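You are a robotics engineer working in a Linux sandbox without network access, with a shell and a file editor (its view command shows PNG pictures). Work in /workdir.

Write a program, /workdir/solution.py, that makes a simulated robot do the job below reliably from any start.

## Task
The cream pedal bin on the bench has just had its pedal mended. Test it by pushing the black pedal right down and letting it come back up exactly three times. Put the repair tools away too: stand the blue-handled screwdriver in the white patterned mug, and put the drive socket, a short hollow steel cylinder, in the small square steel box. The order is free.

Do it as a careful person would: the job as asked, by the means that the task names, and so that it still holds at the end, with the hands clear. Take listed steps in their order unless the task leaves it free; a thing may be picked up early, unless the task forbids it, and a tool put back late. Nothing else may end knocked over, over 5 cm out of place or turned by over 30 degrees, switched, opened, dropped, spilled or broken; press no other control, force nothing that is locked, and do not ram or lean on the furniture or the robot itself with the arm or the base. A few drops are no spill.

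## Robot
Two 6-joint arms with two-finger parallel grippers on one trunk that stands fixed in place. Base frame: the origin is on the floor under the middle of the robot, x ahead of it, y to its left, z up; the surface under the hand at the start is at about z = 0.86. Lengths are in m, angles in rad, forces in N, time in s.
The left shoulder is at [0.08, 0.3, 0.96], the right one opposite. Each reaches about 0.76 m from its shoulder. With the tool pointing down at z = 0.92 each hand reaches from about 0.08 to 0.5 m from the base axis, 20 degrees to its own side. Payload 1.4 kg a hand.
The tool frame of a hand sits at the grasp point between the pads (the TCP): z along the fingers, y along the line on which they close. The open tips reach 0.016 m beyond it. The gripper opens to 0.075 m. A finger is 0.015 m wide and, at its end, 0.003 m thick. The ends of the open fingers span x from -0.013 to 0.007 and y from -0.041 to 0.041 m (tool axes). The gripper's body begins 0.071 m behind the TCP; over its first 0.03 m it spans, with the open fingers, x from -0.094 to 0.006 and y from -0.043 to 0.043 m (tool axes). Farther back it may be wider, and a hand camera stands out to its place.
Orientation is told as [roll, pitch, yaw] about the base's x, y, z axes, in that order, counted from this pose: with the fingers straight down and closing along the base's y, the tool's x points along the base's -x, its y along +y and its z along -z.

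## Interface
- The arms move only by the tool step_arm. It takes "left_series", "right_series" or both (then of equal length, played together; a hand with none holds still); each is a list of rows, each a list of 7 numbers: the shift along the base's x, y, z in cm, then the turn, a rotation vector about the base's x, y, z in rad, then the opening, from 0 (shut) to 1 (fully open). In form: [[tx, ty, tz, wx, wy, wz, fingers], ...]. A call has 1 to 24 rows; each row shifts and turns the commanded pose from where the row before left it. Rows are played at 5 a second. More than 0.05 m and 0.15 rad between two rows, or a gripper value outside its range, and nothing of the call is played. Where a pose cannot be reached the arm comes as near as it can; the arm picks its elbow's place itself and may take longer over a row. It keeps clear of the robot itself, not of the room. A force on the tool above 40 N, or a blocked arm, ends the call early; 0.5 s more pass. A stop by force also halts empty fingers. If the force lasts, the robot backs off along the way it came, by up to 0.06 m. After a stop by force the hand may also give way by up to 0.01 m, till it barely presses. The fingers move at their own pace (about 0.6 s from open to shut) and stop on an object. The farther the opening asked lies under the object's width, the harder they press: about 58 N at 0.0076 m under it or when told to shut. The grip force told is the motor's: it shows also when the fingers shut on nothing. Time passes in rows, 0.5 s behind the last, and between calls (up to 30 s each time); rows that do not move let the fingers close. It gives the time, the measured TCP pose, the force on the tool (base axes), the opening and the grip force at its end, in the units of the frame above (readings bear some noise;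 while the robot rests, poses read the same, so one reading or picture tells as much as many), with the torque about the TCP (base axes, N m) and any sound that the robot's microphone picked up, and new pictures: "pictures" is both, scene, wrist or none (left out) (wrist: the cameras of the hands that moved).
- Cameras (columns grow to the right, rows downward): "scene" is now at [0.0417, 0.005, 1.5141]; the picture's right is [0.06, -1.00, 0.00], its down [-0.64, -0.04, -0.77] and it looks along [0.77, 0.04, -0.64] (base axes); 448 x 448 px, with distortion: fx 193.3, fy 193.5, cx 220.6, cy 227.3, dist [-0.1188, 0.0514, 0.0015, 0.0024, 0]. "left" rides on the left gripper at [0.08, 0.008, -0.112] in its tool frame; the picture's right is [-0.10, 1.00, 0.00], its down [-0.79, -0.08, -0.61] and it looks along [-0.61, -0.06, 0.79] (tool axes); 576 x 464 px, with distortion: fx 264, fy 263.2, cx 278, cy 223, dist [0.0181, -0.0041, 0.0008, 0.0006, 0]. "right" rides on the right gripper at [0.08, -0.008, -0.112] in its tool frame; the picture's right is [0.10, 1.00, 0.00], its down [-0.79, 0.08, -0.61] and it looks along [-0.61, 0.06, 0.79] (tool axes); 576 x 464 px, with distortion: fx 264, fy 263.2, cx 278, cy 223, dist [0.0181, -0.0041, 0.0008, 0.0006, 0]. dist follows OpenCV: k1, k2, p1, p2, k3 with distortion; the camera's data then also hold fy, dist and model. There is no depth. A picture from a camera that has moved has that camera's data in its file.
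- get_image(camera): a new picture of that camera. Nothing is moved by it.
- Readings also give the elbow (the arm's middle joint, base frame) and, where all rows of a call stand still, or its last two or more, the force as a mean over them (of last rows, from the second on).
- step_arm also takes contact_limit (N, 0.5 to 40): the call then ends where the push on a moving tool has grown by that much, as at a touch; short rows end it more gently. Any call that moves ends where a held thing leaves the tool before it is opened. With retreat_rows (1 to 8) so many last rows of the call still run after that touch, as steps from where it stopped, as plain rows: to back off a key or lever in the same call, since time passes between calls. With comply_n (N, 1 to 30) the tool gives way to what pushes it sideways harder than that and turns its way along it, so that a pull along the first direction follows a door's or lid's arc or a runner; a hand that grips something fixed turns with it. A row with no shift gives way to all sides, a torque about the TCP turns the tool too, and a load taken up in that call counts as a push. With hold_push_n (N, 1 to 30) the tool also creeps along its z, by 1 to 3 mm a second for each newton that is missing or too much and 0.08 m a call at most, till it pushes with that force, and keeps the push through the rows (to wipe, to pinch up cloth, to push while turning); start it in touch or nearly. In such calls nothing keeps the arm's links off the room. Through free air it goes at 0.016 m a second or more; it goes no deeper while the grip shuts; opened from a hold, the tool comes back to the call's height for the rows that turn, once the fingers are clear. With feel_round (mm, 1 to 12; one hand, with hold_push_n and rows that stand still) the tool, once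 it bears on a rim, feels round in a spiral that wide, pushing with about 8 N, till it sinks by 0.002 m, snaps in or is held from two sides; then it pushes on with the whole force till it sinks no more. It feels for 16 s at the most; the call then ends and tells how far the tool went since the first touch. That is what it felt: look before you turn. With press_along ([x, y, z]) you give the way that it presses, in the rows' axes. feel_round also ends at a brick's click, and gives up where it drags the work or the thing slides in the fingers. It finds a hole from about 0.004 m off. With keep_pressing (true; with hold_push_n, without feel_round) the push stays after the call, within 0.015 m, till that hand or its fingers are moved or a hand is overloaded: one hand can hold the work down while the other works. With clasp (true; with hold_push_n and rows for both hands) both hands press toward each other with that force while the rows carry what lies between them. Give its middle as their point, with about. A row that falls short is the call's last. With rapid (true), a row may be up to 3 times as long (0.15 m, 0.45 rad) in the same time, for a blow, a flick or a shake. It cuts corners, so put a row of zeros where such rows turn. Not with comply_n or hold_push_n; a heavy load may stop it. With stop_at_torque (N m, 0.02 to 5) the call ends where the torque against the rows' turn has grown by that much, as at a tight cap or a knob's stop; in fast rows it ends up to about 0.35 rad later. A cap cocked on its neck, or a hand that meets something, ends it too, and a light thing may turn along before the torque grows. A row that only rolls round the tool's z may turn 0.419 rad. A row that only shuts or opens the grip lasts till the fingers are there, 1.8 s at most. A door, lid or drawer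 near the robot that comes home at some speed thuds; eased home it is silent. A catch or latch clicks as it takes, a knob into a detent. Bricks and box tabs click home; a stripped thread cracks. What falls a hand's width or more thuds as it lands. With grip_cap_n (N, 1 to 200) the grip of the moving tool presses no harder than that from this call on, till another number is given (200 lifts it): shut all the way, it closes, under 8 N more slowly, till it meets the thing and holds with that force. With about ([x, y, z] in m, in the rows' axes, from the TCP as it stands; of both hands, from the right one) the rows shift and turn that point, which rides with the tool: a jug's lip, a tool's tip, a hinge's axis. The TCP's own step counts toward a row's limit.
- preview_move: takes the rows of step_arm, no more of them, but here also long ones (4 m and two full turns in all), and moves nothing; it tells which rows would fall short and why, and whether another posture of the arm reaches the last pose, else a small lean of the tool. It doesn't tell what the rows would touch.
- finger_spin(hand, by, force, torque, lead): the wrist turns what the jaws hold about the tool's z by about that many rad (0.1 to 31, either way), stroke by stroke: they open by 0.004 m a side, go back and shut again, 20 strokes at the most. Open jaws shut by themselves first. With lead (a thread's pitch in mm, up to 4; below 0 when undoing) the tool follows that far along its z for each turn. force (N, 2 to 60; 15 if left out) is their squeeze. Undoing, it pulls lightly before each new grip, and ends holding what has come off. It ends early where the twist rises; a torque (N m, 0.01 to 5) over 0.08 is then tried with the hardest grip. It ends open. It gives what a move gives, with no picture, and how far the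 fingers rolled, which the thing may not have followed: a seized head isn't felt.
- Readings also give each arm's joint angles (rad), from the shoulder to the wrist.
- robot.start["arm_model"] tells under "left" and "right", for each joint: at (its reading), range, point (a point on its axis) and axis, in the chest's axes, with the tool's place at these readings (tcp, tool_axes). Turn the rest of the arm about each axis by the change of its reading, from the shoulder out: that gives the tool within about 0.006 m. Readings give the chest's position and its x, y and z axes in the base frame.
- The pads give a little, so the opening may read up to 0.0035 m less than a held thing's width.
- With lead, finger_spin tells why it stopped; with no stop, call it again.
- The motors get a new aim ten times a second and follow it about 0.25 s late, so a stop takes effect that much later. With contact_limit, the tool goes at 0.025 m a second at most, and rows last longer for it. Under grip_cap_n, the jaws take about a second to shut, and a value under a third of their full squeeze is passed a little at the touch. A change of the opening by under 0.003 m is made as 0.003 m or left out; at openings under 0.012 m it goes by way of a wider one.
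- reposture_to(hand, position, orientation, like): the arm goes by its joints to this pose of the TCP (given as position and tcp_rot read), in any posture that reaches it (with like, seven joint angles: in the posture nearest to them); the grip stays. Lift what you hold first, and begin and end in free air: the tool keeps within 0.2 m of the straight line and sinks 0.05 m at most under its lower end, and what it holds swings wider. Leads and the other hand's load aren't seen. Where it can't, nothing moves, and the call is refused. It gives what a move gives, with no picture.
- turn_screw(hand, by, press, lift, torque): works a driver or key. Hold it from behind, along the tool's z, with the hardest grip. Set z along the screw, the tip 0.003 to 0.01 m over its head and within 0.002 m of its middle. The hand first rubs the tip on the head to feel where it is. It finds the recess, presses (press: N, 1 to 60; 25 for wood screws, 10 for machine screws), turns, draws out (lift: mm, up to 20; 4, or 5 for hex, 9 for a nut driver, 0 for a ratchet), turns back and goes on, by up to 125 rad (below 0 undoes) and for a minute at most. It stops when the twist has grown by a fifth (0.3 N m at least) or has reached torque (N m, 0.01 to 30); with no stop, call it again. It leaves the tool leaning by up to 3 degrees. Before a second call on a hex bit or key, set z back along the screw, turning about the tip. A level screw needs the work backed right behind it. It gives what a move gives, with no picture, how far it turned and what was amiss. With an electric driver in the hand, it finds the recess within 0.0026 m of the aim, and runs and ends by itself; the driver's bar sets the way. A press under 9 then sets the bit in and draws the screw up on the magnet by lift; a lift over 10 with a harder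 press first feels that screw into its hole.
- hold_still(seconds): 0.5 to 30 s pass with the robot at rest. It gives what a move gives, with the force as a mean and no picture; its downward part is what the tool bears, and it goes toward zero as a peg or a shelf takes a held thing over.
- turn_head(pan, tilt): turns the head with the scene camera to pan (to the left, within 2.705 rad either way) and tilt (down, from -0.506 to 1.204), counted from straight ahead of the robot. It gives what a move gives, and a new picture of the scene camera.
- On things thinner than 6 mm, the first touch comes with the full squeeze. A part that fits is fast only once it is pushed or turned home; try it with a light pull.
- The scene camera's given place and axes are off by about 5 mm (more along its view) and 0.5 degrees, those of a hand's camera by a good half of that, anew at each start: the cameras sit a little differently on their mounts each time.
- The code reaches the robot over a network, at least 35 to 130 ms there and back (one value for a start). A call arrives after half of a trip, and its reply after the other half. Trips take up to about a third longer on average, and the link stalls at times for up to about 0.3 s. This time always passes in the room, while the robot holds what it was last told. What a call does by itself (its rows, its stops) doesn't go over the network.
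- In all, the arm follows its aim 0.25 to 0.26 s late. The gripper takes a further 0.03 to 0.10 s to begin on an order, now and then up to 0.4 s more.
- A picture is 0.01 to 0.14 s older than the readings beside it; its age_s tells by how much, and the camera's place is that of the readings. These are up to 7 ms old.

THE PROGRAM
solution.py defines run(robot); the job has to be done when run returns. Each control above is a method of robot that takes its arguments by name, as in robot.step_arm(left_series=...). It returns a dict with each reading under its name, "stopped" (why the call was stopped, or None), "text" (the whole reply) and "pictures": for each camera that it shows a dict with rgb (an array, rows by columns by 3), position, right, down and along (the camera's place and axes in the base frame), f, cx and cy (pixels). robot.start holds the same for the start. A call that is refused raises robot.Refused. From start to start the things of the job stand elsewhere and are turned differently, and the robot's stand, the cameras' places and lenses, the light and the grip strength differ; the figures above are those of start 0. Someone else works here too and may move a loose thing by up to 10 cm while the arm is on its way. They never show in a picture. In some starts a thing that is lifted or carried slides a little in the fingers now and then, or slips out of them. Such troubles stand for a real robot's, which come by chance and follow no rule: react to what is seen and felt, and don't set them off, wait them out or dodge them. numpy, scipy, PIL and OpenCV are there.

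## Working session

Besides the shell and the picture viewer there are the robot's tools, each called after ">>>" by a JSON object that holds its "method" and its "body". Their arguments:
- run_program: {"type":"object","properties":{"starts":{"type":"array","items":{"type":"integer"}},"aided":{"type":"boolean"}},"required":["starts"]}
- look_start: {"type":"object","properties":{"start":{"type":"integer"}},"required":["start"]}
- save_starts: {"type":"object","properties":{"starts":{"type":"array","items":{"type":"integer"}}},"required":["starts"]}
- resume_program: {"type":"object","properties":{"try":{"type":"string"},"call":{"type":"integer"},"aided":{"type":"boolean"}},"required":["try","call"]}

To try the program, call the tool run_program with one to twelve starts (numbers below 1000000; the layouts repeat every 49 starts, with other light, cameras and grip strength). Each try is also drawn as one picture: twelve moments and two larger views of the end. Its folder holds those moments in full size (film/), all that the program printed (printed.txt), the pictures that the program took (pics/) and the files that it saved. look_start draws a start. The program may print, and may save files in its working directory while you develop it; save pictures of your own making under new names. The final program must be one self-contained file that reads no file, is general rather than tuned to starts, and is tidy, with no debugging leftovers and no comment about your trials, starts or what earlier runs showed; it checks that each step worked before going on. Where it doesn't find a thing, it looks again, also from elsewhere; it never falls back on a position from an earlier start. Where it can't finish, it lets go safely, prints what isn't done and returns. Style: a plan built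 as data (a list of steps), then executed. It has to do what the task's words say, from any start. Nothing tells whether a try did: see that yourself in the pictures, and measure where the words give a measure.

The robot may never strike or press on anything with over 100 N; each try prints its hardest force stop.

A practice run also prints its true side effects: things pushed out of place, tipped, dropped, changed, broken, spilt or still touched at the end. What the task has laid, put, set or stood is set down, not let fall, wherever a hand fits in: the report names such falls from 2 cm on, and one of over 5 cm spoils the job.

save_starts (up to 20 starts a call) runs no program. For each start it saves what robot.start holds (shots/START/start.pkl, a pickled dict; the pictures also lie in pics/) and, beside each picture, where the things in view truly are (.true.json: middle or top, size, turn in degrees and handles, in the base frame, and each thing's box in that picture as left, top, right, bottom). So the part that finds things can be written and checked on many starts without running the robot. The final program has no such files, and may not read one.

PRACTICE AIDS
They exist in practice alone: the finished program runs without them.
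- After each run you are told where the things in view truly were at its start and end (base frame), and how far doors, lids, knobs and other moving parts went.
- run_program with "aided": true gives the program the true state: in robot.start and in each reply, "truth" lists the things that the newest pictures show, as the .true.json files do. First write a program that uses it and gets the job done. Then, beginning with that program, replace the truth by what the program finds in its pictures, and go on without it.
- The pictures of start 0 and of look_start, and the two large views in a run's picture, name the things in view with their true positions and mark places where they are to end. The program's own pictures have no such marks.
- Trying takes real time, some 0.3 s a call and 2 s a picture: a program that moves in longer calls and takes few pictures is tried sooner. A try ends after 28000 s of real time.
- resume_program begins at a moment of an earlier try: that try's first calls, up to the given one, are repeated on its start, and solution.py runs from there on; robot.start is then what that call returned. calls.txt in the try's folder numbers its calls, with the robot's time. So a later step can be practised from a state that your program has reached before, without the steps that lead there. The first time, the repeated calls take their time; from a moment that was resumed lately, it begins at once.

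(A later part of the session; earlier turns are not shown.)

View /workdir/runs/047_start620204/film.png

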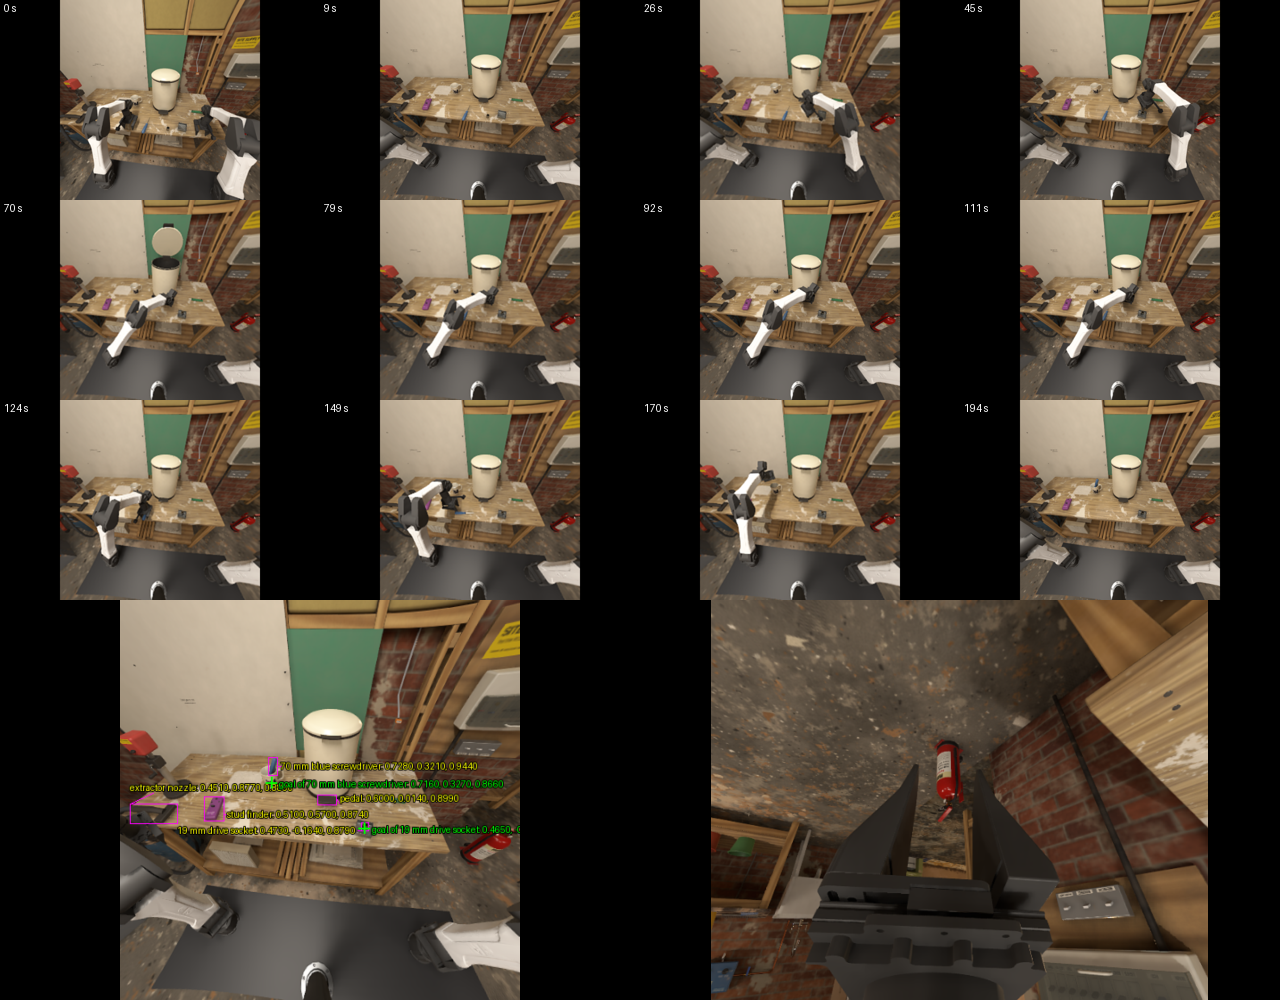

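```bash
cd /workdir; ls runs/047_start620204 runs/047_start620204/film; sed -n 50,75p runs/047_start620204/calls.txt | cut -c1-260; grep -c click runs/047_start*/calls.txt; wc -l runs/047_start*/printed.txt
```

```text
runs/047_start620204:
calls.txt
film
film.png
pics
printed.txt
solution.py

runs/047_start620204/film:
00_0s.png
01_9s.png
02_26s.png
03_45s.png
04_70s.png
05_79s.png
06_92s.png
07_111s.png
08_124s.png
09_149s.png
10_170s.png
11_194s.png
50 69.8 s step_arm
51 71.6 s step_arm
52 72.9 s step_arm
53 73.0 s get_image
54 73.0 s get_image
55 74.9 s step_arm
56 74.9 s get_image
57 77.2 s step_arm
58 77.2 s get_image
59 79.0 s step_arm
60 79.9 s step_arm
61 80.8 s step_arm
62 81.8 s step_arm
63 82.7 s step_arm
64 83.5 s step_arm
65 88.8 s step_arm
66 90.6 s step_arm
67 92.0 s step_arm
68 92.0 s get_image
69 92.1 s get_image
70 93.8 s step_arm
71 93.8 s get_image
72 95.8 s step_arm
73 95.8 s get_image
74 97.8 s step_arm
75 98.8 s step_arm
runs/047_start109513/calls.txt:0
runs/047_start238868/calls.txt:0
runs/047_start271388/calls.txt:0
runs/047_start39503/calls.txt:0
runs/047_start428502/calls.txt:0
runs/047_start484628/calls.txt:0
runs/047_start488747/calls.txt:0
runs/047_start537764/calls.txt:0
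runs/047_start584852/calls.txt:0
runs/047_start620204/calls.txt:0
runs/047_start671083/calls.txt:0
runs/047_start973283/calls.txt:0
  1 runs/047_start109513/printed.txt
  1 runs/047_start238868/printed.txt
  1 runs/047_start271388/printed.txt
  1 runs/047_start39503/printed.txt
  1 runs/047_start428502/printed.txt
  1 runs/047_start484628/printed.txt
  1 runs/047_start488747/printed.txt
  1 runs/047_start537764/printed.txt
  1 runs/047_start584852/printed.txt
  1 runs/047_start620204/printed.txt
  1 runs/047_start671083/printed.txt
  1 runs/047_start973283/printed.txt
 12 total
```

```bash
cd /workdir; cat > cnt.py <<'E'
"""count pedal pushes in clean runs: a 24-row call that follows a run of short feeling calls"""
import sys,glob
for d in sorted(glob.glob(f'runs/{sys.argv[1]}')):
    L=[l.split() for l in open(d+'/calls.txt') if l.strip() and l.split()[0].isdigit()]
    t=[float(l[1]) for l in L];n=[l[3] for l in L]
    dur=[0]+[b-a for a,b in zip(t,t[1:])]
    out=[];last=-9
    for i in range(2,len(L)):
        if n[i]=='step_arm' and dur[i]>4.9 and n[i-1]=='step_arm' and n[i-2]=='step_arm' and (dur[i-1]<1.3 and dur[i-2]<1.5 or last==i-1):
            out.append(('+' if last==i-1 else '')+f'{t[i]:.0f}');last=i
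    print(d, sum(not o.startswith('+') for o in out), out, open(d+'/printed.txt').read().strip().replace('\n',' | '))
E
python cnt.py '047*'
```

```text
runs/047_start109513 3 ['66', '85', '104'] All done.
runs/047_start238868 3 ['66', '86', '106'] All done.
runs/047_start271388 3 ['64', '84', '103'] All done.
runs/047_start39503 3 ['62', '84', '104'] All done.
runs/047_start428502 3 ['73', '92', '112'] All done.
runs/047_start484628 3 ['69', '91', '112'] All done.
runs/047_start488747 3 ['68', '89', '108'] All done.
runs/047_start537764 3 ['60', '80', '99'] All done.
runs/047_start584852 3 ['66', '85', '106'] All done.
runs/047_start620204 3 ['70', '89', '108'] All done.
runs/047_start671083 3 ['64', '83', '102'] All done.
runs/047_start973283 3 ['72', '95', '117'] All done.
```

>>> {"method": "run_program", "body": {"starts": [946042,10321,961848,547463,110904,502564,575470,496340,776801,511905,301571,777544]}}

```text
start 946042: the program ran to its end; ended at 207 s after 155 calls; force stops 0; side effects: none; picture: runs/048_start946042/film.png
truly, at the start (base frame, m): pedal middle [0.589, -0.15, 0.899], turned to -0.0 degrees (shut 0.0, open 6.0); 70 mm blue screwdriver middle [0.465, 0.213, 0.873], turned -17.0 degrees; site mug top [0.737, 0.099, 0.866], turned 12.0 degrees; 19 mm drive socket middle [0.506, -0.273, 0.875], turned 91.0 degrees; stud finder switch middle [0.408, 0.47, 0.893], turned to -0.0 degrees (shut 0.0, open 40.0); steel back box middle [0.557, -0.353, 0.872], turned -178.0 degrees; stud finder middle [0.41, 0.47, 0.874], turned -80.0 degrees; voltage pen middle [0.65, -0.488, 0.87], turned 85.0 degrees; voltage pen switch middle [0.645, -0.541, 0.884], turned to -0.0 degrees (shut 0.0, open 40.0); pedal bin middle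 [0.739, -0.15, 1.032], turned -90.0 degrees; patterned mug middle [0.755, 0.103, 0.913], turned 12.0 degrees
truly, at the end (base frame, m): pedal middle [0.589, -0.15, 0.899], turned to -0.0 degrees (shut 0.0, open 6.0); 70 mm blue screwdriver middle [0.745, 0.11, 0.943], turned -145.0 degrees; 19 mm drive socket middle [0.558, -0.352, 0.879], turned 81.0 degrees; steel back box top [0.558, -0.352, 0.863], turned -178.0 degrees; stud finder switch middle [0.408, 0.47, 0.893], turned to -0.0 degrees (shut 0.0, open 40.0); stud finder middle [0.41, 0.47, 0.874], turned -80.0 degrees; line laser middle [0.53, 0.77, 0.97], turned -90.0 degrees; steel back box middle [0.558, -0.352, 0.872], turned -178.0 degrees; voltage pen switch middle [0.645, -0.541, 0.884], turned to -0.0 degrees (shut 0.0, open 40.0)
truly, parts that move: pedal turns from 0 (shut) to 6 (open) degrees: -0 at the start, -0 to 6.5 on the way, -0 at the end; stud finder switch turns from 0 (shut) to 40 (open) degrees: -0 at the start, -0 to -0 on the way, -0 at the end; voltage pen switch turns from 0 (shut) to 40 (open) degrees: -0 at the start, -0 to -0 on the way, -0 at the end; pedal bin lid turns from 0 (shut) to 94 (open) degrees: -0 at the start, -0 to 10.8 on the way, -0 at the end; wall screw slides from 0 (shut) to 20 (open) mm: 0 at the start, 0 to 0 on the way, 0 at the end
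All done.

start 10321: the program ran to its end; ended at 200 s after 145 calls; force stops 0; side effects: none; picture: runs/048_start10321/film.png
truly, at the start (base frame, m): pedal middle [0.6, -0.028, 0.899], turned to -0.0 degrees (shut 0.0, open 6.0); 70 mm blue screwdriver middle [0.468, 0.279, 0.873], turned -14.0 degrees; 19 mm drive socket middle [0.545, -0.066, 0.875], turned 63.0 degrees; steel back box middle [0.538, -0.366, 0.872], turned -43.0 degrees; patterned mug middle [0.53, 0.15, 0.913], turned 117.0 degrees; stud finder middle [0.51, 0.52, 0.874], turned -80.0 degrees; voltage pen middle [0.661, -0.366, 0.87], turned 85.0 degrees; pedal bin middle [0.75, -0.028, 1.032], turned -90.0 degrees
truly, at the end (base frame, m): pedal middle [0.6, -0.028, 0.899], turned to -0.0 degrees (shut 0.0, open 6.0); 70 mm blue screwdriver middle [0.525, 0.135, 0.943], turned -1.0 degrees; 19 mm drive socket middle [0.546, -0.368, 0.879], turned 37.0 degrees; steel back box top [0.54, -0.366, 0.863], turned -43.0 degrees; stud finder middle [0.51, 0.52, 0.874], turned -80.0 degrees; extractor nozzle middle [0.451, 0.827, 0.889], turned 1.0 degrees; steel back box middle [0.54, -0.366, 0.872], turned -43.0 degrees; laser stand crank middle [0.578, 0.82, 1.023], turned to -0.0 degrees (shut 0.0, open 1080.0)
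truly, parts that move: pedal turns from 0 (shut) to 6 (open) degrees: -0 at the start, -0 to 6.5 on the way, -0 at the end; laser stand crank turns from 0 (shut) to 1080 (open) degrees: -0 at the start, -0 to -0 on the way, -0 at the end; pedal bin lid turns from 0 (shut) to 94 (open) degrees: -0 at the start, -0 to 23.7 on the way, -0 at the end; voltage pen switch turns from 0 (shut) to 40 (open) degrees: -0 at the start, -0 to -0 on the way, -0 at the end
All done.

start 961848: the program ran to its end; ended at 197 s after 145 calls; force stops 0; side effects: none; picture: runs/048_start961848/film.png
truly, at the start (base frame, m): pedal middle [0.465, -0.536, 0.899], turned to -0.0 degrees (shut 0.0, open 6.0); 70 mm blue screwdriver middle [0.561, -0.176, 0.873], turned 21.0 degrees; site mug top [0.711, -0.407, 0.866], turned 156.0 degrees; 19 mm drive socket middle [0.406, -0.431, 0.875], turned -83.0 degrees; steel back box middle [0.319, -0.657, 0.872], turned -131.0 degrees; voltage pen middle [0.27, -0.818, 0.87], turned 40.0 degrees; pedal bin middle [0.571, -0.642, 1.032], turned -135.0 degrees
truly, at the end (base frame, m): pedal middle [0.465, -0.536, 0.899], turned to -0.0 degrees (shut 0.0, open 6.0); 70 mm blue screwdriver middle [0.699, -0.401, 0.943], turned -38.0 degrees; site mug top [0.711, -0.407, 0.866], turned 156.0 degrees; 19 mm drive socket middle [0.32, -0.661, 0.879], turned -134.0 degrees; steel back box top [0.319, -0.657, 0.863], turned -131.0 degrees
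truly, parts that move: pedal turns from 0 (shut) to 6 (open) degrees: -0 at the start, -0 to 6.5 on the way, -0 at the end; pedal bin lid turns from 0 (shut) to 94 (open) degrees: -0 at the start, -0 to 30.1 on the way, -0 at the end; voltage pen switch turns from 0 (shut) to 40 (open) degrees: -0 at the start, -0 to -0 on the way, -0 at the end; stud finder switch turns from 0 (shut) to 40 (open) degrees: -0 at the start, -0 to -0 on the way, -0 at the end; wall screw slides from 0 (shut) to 20 (open) mm: 0 at the start, 0 to 0 on the way, 0 at the end
All done.

start 547463: the program ran to its end; ended at 164 s after 117 calls; force stops 0; side effects: none; picture: runs/048_start547463/film.png
truly, at the start (base frame, m): pedal middle [0.677, -0.05, 0.899], turned to -0.0 degrees (shut 0.0, open 6.0); 70 mm blue screwdriver middle [0.597, 0.3, 0.873], turned 67.0 degrees; site mug top [0.776, 0.296, 0.866], turned -3.0 degrees; 19 mm drive socket middle [0.447, -0.073, 0.875], turned -62.0 degrees; steel back box top [0.666, -0.24, 0.863], turned 33.0 degrees; steel back box middle [0.666, -0.24, 0.872], turned 33.0 degrees; voltage pen middle [0.738, -0.388, 0.87], turned 85.0 degrees; voltage pen switch middle [0.733, -0.441, 0.884], turned to -0.0 degrees (shut 0.0, open 40.0); patterned mug middle [0.795, 0.295, 0.913], turned -3.0 degrees
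truly, at the end (base frame, m): pedal middle [0.677, -0.05, 0.899], turned to -0.0 degrees (shut 0.0, open 6.0); 70 mm blue screwdriver middle [0.766, 0.285, 0.943], turned 18.0 degrees; site mug top [0.776, 0.296, 0.866], turned -3.0 degrees; 19 mm drive socket middle [0.67, -0.235, 0.879], turned -99.0 degrees; steel back box top [0.668, -0.239, 0.863], turned 33.0 degrees; stud finder middle [0.51, 0.57, 0.874], turned -80.0 degrees; extractor nozzle middle [0.451, 0.877, 0.889], turned 1.0 degrees
truly, parts that move: pedal turns from 0 (shut) to 6 (open) degrees: -0 at the start, -0 to 6.5 on the way, -0 at the end; voltage pen switch turns from 0 (shut) to 40 (open) degrees: -0 at the start, -0 to -0 on the way, -0 at the end; stud finder switch turns from 0 (shut) to 40 (open) degrees: -0 at the start, -0 to -0 on the way, -0 at the end; pedal bin lid turns from 0 (shut) to 94 (open) degrees: -0 at the start, -0 to 23.9 on the way, -0 at the end; wall screw slides from 0 (shut) to 20 (open) mm: 0 at the start, 0 to 0 on the way, 0 at the end
All done.

start 110904: the program ran to its end; ended at 188 s after 145 calls; force stops 0; side effects: none; picture: runs/048_start110904/film.png
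truly, at the start (base frame, m): pedal middle [0.644, 0.15, 0.899], turned to -0.0 degrees (shut 0.0, open 6.0); 70 mm blue screwdriver middle [0.519, 0.317, 0.873], turned 169.0 degrees; site mug top [0.77, 0.364, 0.866], turned 61.0 degrees; 19 mm drive socket middle [0.567, 0.029, 0.875], turned 86.0 degrees; steel back box top [0.571, -0.13, 0.863], turned -30.0 degrees; steel back box middle [0.571, -0.13, 0.872], turned -30.0 degrees; voltage pen middle [0.705, -0.188, 0.87], turned 85.0 degrees; patterned mug middle [0.779, 0.38, 0.913], turned 61.0 degrees; pedal bin middle [0.794, 0.15, 1.032], turned -90.0 degrees
truly, at the end (base frame, m): pedal middle [0.644, 0.15, 0.899], turned to -0.0 degrees (shut 0.0, open 6.0); 70 mm blue screwdriver middle [0.756, 0.37, 0.951], turned 59.0 degrees; site mug top [0.77, 0.364, 0.866], turned 61.0 degrees; 19 mm drive socket middle [0.577, -0.127, 0.879], turned 70.0 degrees; steel back box top [0.573, -0.129, 0.863], turned -31.0 degrees; stud finder middle [0.41, 0.77, 0.874], turned -80.0 degrees
truly, parts that move: pedal turns from 0 (shut) to 6 (open) degrees: -0 at the start, -0 to 6.5 on the way, -0 at the end; pedal bin lid turns from 0 (shut) to 94 (open) degrees: -0 at the start, -0 to 27.1 on the way, -0 at the end; voltage pen switch turns from 0 (shut) to 40 (open) degrees: -0 at the start, -0 to -0 on the way, -0 at the end; wall screw slides from 0 (shut) to 20 (open) mm: 0 at the start, 0 to 0 on the way, 0 at the end
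All done.

start 502564: the program ran to its end; ended at 171 s after 116 calls; force stops 0; side effects: none; picture: runs/048_start502564/film.png
truly, at the start (base frame, m): pedal middle [0.6, 0.012, 0.899], turned to -0.0 degrees (shut 0.0, open 6.0); 70 mm blue screwdriver middle [0.451, 0.199, 0.873], turned 96.0 degrees; site mug top [0.631, 0.3, 0.866], turned 125.0 degrees; 19 mm drive socket middle [0.478, -0.123, 0.875], turned -51.0 degrees; steel back box top [0.58, -0.297, 0.863], turned -79.0 degrees; steel back box middle [0.58, -0.297, 0.872], turned -79.0 degrees; patterned mug middle [0.62, 0.315, 0.913], turned 125.0 degrees; voltage pen middle [0.661, -0.326, 0.87], turned 85.0 degrees; stud finder middle [0.51, 0.57, 0.874], turned -80.0 degrees
truly, at the end (base frame, m): pedal middle [0.6, 0.012, 0.899], turned to -0.0 degrees (shut 0.0, open 6.0); 70 mm blue screwdriver middle [0.63, 0.304, 0.951], turned -84.0 degrees; site mug top [0.631, 0.3, 0.866], turned 125.0 degrees; 19 mm drive socket middle [0.583, -0.303, 0.879], turned -81.0 degrees; steel back box top [0.58, -0.3, 0.863], turned -79.0 degrees; stud finder middle [0.51, 0.57, 0.874], turned -80.0 degrees
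truly, parts that move: pedal turns from 0 (shut) to 6 (open) degrees: -0 at the start, -0 to 6.5 on the way, -0 at the end; pedal bin lid turns from 0 (shut) to 94 (open) degrees: -0 at the start, -0 to 25.9 on the way, -0 at the end; stud finder switch turns from 0 (shut) to 40 (open) degrees: -0 at the start, -0 to -0 on the way, -0 at the end; voltage pen switch turns from 0 (shut) to 40 (open) degrees: -0 at the start, -0 to -0 on the way, -0 at the end; wall screw slides from 0 (shut) to 20 (open) mm: 0 at the start, 0 to 0 on the way, 0 at the end
All done.

start 575470: the program ran to its end; ended at 173 s after 124 calls; force stops 0; side effects: none; picture: runs/048_start575470/film.png
truly, at the start (base frame, m): pedal middle [0.6, -0.137, 0.899], turned to -0.0 degrees (shut 0.0, open 6.0); 70 mm blue screwdriver middle [0.459, 0.032, 0.873], turned 55.0 degrees; site mug top [0.671, 0.104, 0.866], turned 131.0 degrees; 19 mm drive socket middle [0.524, -0.203, 0.875], turned -49.0 degrees; steel back box top [0.516, -0.462, 0.863], turned -155.0 degrees; steel back box middle [0.516, -0.462, 0.872], turned -155.0 degrees; stud finder middle [0.51, 0.57, 0.874], turned -80.0 degrees; voltage pen middle [0.661, -0.475, 0.87], turned 85.0 degrees; patterned mug middle [0.659, 0.118, 0.913], turned 131.0 degrees; voltage pen switch middle [0.656, -0.528, 0.884], turned to -0.0 degrees (shut 0.0, open 40.0); pedal bin middle [0.75, -0.137, 1.032], turned -90.0 degrees
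truly, at the end (base frame, m): pedal middle [0.6, -0.137, 0.899], turned to -0.0 degrees (shut 0.0, open 6.0); 70 mm blue screwdriver middle [0.659, 0.1, 0.942], turned 8.0 degrees; site mug top [0.671, 0.104, 0.866], turned 131.0 degrees; 19 mm drive socket middle [0.518, -0.464, 0.879], turned -86.0 degrees; steel back box top [0.516, -0.463, 0.863], turned -155.0 degrees; stud finder middle [0.51, 0.57, 0.874], turned -80.0 degrees; steel back box middle [0.516, -0.463, 0.872], turned -155.0 degrees
truly, parts that move: pedal turns from 0 (shut) to 6 (open) degrees: -0 at the start, -0 to 6.5 on the way, -0 at the end; voltage pen switch turns from 0 (shut) to 40 (open) degrees: -0 at the start, -0 to -0 on the way, -0 at the end; pedal bin lid turns from 0 (shut) to 94 (open) degrees: -0 at the start, -0 to 20.8 on the way, -0 at the end; wall screw slides from 0 (shut) to 20 (open) mm: 0 at the start, 0 to 0 on the way, 0 at the end
All done.

start 496340: the program ran to its end; ended at 233 s after 175 calls; force stops 0; side effects: none; picture: runs/048_start496340/film.png
truly, at the start (base frame, m): pedal middle [0.75, -0.037, 0.899], turned to -0.0 degrees (shut 0.0, open 6.0); 70 mm blue screwdriver middle [0.578, 0.166, 0.873], turned 114.0 degrees; site mug top [0.647, 0.327, 0.866], turned 102.0 degrees; 19 mm drive socket middle [0.68, -0.014, 0.875], turned 146.0 degrees; steel back box top [0.582, -0.279, 0.863], turned 85.0 degrees; steel back box middle [0.582, -0.279, 0.872], turned 85.0 degrees; patterned mug middle [0.643, 0.345, 0.913], turned 102.0 degrees; stud finder middle [0.66, 0.62, 0.874], turned -80.0 degrees; voltage pen middle [0.811, -0.375, 0.87], turned 85.0 degrees; voltage pen switch middle [0.806, -0.428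, 0.884], turned to -0.0 degrees (shut 0.0, open 40.0)
truly, at the end (base frame, m): pedal middle [0.75, -0.037, 0.899], turned to -0.0 degrees (shut 0.0, open 6.0); 70 mm blue screwdriver middle [0.659, 0.33, 0.943], turned -166.0 degrees; site mug top [0.647, 0.327, 0.866], turned 102.0 degrees; 19 mm drive socket middle [0.589, -0.279, 0.879], turned 117.0 degrees; steel back box top [0.582, -0.279, 0.863], turned 85.0 degrees
truly, parts that move: pedal turns from 0 (shut) to 6 (open) degrees: -0 at the start, -0 to 6.5 on the way, -0 at the end; voltage pen switch turns from 0 (shut) to 40 (open) degrees: -0 at the start, -0 to -0 on the way, -0 at the end; pedal bin lid turns from 0 (shut) to 94 (open) degrees: -0 at the start, -0 to 25.4 on the way, -0 at the end; stud finder switch turns from 0 (shut) to 40 (open) degrees: -0 at the start, -0 to -0 on the way, -0 at the end
All done.

start 776801: the program ran to its end; ended at 204 s after 146 calls; force stops 0; side effects: none; picture: runs/048_start776801/film.png
truly, at the start (base frame, m): pedal middle [0.6, -0.068, 0.899], turned to -0.0 degrees (shut 0.0, open 6.0); 70 mm blue screwdriver middle [0.449, 0.048, 0.873], turned -66.0 degrees; site mug top [0.753, 0.189, 0.866], turned 162.0 degrees; 19 mm drive socket middle [0.524, -0.113, 0.875], turned 37.0 degrees; steel back box top [0.535, -0.407, 0.863], turned -102.0 degrees; steel back box middle [0.535, -0.407, 0.872], turned -102.0 degrees; stud finder switch middle [0.508, 0.52, 0.893], turned to -0.0 degrees (shut 0.0, open 40.0); stud finder middle [0.51, 0.52, 0.874], turned -80.0 degrees; voltage pen middle [0.661, -0.406, 0.87], turned 85.0 degrees; voltage pen switch middle [0.656, -0.459, 0.884], turned to -0.0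 degrees (shut 0.0, open 40.0); patterned mug middle [0.735, 0.195, 0.913], turned 162.0 degrees; pedal bin middle [0.75, -0.068, 1.032], turned -90.0 degrees
truly, at the end (base frame, m): pedal middle [0.6, -0.068, 0.899], turned to -0.0 degrees (shut 0.0, open 6.0); 70 mm blue screwdriver middle [0.742, 0.196, 0.942], turned -24.0 degrees; site mug top [0.753, 0.189, 0.866], turned 162.0 degrees; 19 mm drive socket middle [0.537, -0.405, 0.879], turned 42.0 degrees; steel back box top [0.535, -0.406, 0.863], turned -102.0 degrees; stud finder switch middle [0.508, 0.52, 0.893], turned to -0.0 degrees (shut 0.0, open 40.0); stud finder middle [0.51, 0.52, 0.874], turned -80.0 degrees; steel back box middle [0.535, -0.406, 0.872], turned -102.0 degrees
truly, parts that move: pedal turns from 0 (shut) to 6 (open) degrees: -0 at the start, -0 to 6.5 on the way, -0 at the end; stud finder switch turns from 0 (shut) to 40 (open) degrees: -0 at the start, -0 to -0 on the way, -0 at the end; voltage pen switch turns from 0 (shut) to 40 (open) degrees: -0 at the start, -0 to -0 on the way, -0 at the end; pedal bin lid turns from 0 (shut) to 94 (open) degrees: -0 at the start, -0 to 30.4 on the way, -0 at the end; wall screw slides from 0 (shut) to 20 (open) mm: 0 at the start, 0 to 0 on the way, 0 at the end
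All done.

start 511905: the program ran to its end; ended at 169 s after 120 calls; force stops 0; side effects: none; picture: runs/048_start511905/film.png
truly, at the start (base frame, m): pedal middle [0.65, 0.043, 0.899], turned to -0.0 degrees (shut 0.0, open 6.0); 70 mm blue screwdriver middle [0.466, 0.231, 0.873], turned -98.0 degrees; 19 mm drive socket middle [0.533, -0.101, 0.875], turned 157.0 degrees; steel back box top [0.698, -0.158, 0.863], turned -35.0 degrees; patterned mug middle [0.619, 0.263, 0.913], turned -76.0 degrees; stud finder switch middle [0.558, 0.52, 0.893], turned to -0.0 degrees (shut 0.0, open 40.0); stud finder middle [0.56, 0.52, 0.874], turned -80.0 degrees; voltage pen middle [0.711, -0.295, 0.87], turned 85.0 degrees; steel back box middle [0.698, -0.158, 0.872], turned -35.0 degrees
truly, at the end (base frame, m): pedal middle [0.65, 0.043, 0.899], turned to -0.0 degrees (shut 0.0, open 6.0); 70 mm blue screwdriver middle [0.625, 0.284, 0.951], turned 7.0 degrees; 19 mm drive socket middle [0.701, -0.157, 0.879], turned 152.0 degrees; steel back box top [0.697, -0.158, 0.863], turned -35.0 degrees; stud finder middle [0.56, 0.52, 0.874], turned -80.0 degrees; extractor nozzle middle [0.501, 0.827, 0.889], turned 1.0 degrees
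truly, parts that move: pedal turns from 0 (shut) to 6 (open) degrees: -0 at the start, -0 to 6.5 on the way, -0 at the end; stud finder switch turns from 0 (shut) to 40 (open) degrees: -0 at the start, -0 to -0 on the way, -0 at the end; pedal bin lid turns from 0 (shut) to 94 (open) degrees: -0 at the start, -0 to 15.2 on the way, -0 at the end
All done.

start 301571: the program ran to its end; ended at 177 s after 125 calls; force stops 0; side effects: none; picture: runs/048_start301571/film.png
truly, at the start (base frame, m): pedal middle [0.663, -0.05, 0.899], turned to -0.0 degrees (shut 0.0, open 6.0); 70 mm blue screwdriver middle [0.453, 0.272, 0.873], turned -58.0 degrees; 19 mm drive socket middle [0.581, -0.072, 0.875], turned 3.0 degrees; steel back box top [0.691, -0.237, 0.863], turned 1.0 degrees; steel back box middle [0.691, -0.237, 0.872], turned 1.0 degrees; stud finder switch middle [0.508, 0.57, 0.893], turned to -0.0 degrees (shut 0.0, open 40.0); stud finder middle [0.51, 0.57, 0.874], turned -80.0 degrees; voltage pen middle [0.724, -0.388, 0.87], turned 85.0 degrees; patterned mug middle [0.689, 0.345, 0.913], turned 10.0 degrees
truly, at the end (base frame, m): pedal middle [0.663, -0.05, 0.899], turned to -0.0 degrees (shut 0.0, open 6.0); 70 mm blue screwdriver middle [0.66, 0.336, 0.942], turned 17.0 degrees; site mug top [0.671, 0.342, 0.866], turned 10.0 degrees; 19 mm drive socket middle [0.69, -0.237, 0.879], turned -10.0 degrees; steel back box top [0.691, -0.237, 0.863], turned 1.0 degrees; stud finder middle [0.51, 0.57, 0.874], turned -80.0 degrees; extractor nozzle middle [0.451, 0.877, 0.889], turned 1.0 degrees
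truly, parts that move: pedal turns from 0 (shut) to 6 (open) degrees: -0 at the start, -0 to 6.5 on the way, -0 at the end; stud finder switch turns from 0 (shut) to 40 (open) degrees: -0 at the start, -0 to -0 on the way, -0 at the end; pedal bin lid turns from 0 (shut) to 94 (open) degrees: -0 at the start, -0 to 30.9 on the way, -0 at the end; wall screw slides from 0 (shut) to 20 (open) mm: 0 at the start, 0 to 0 on the way, 0 at the end
All done.

start 777544: the program ran to its end; ended at 199 s after 151 calls; force stops 0; side effects: none; picture: runs/048_start777544/film.png
truly, at the start (base frame, m): pedal middle [0.6, 0.13, 0.899], turned to -0.0 degrees (shut 0.0, open 6.0); 70 mm blue screwdriver middle [0.5, 0.248, 0.873], turned -171.0 degrees; 19 mm drive socket middle [0.614, -0.027, 0.875], turned 91.0 degrees; steel back box top [0.486, 0.013, 0.863], turned 61.0 degrees; patterned mug middle [0.603, 0.446, 0.913], turned 91.0 degrees; voltage pen middle [0.661, -0.208, 0.87], turned 85.0 degrees; steel back box middle [0.486, 0.013, 0.872], turned 61.0 degrees; pedal bin middle [0.75, 0.13, 1.032], turned -90.0 degrees
truly, at the end (base frame, m): pedal middle [0.6, 0.13, 0.899], turned to -0.0 degrees (shut 0.0, open 6.0); 70 mm blue screwdriver middle [0.616, 0.427, 0.942], turned 176.0 degrees; site mug top [0.603, 0.427, 0.866], turned 92.0 degrees; 19 mm drive socket middle [0.49, 0.019, 0.879], turned 100.0 degrees; steel back box top [0.488, 0.016, 0.863], turned 60.0 degrees; stud finder middle [0.51, 0.62, 0.874], turned -80.0 degrees; extractor nozzle middle [0.451, 0.927, 0.889], turned 1.0 degrees; patterned mug middle [0.602, 0.446, 0.913], turned 92.0 degrees
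truly, parts that move: pedal turns from 0 (shut) to 6 (open) degrees: -0 at the start, -0 to 6.5 on the way, -0 at the end; pedal bin lid turns from 0 (shut) to 94 (open) degrees: -0 at the start, -0 to 23.5 on the way, -0 at the end; stud finder switch turns from 0 (shut) to 40 (open) degrees: -0 at the start, -0 to -0 on the way, -0 at the end; wall screw slides from 0 (shut) to 20 (open) mm: 0 at the start, 0 to 0 on the way, 0 at the end
All done.
```

```bash
cd /workdir; cmp solution.py keep/solution_clean1.py && cmp solution.py runs/048_start777544/solution.py && echo same; python cnt.py '048*'
```

```text
same
runs/048_start10321 3 ['65', '84', '104'] All done.
runs/048_start110904 3 ['72', '91', '111'] All done.
runs/048_start301571 3 ['71', '94', '116'] All done.
runs/048_start496340 3 ['74', '101', '120'] All done.
runs/048_start502564 3 ['72', '92', '113'] All done.
runs/048_start511905 3 ['72', '92', '111'] All done.
runs/048_start547463 3 ['64', '83', '102'] All done.
runs/048_start575470 3 ['70', '88', '108'] All done.
runs/048_start776801 3 ['66', '87', '106'] All done.
runs/048_start777544 3 ['71', '91', '110'] All done.
runs/048_start946042 3 ['66', '86', '106'] All done.
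runs/048_start961848 3 ['69', '89', '109'] All done.
```

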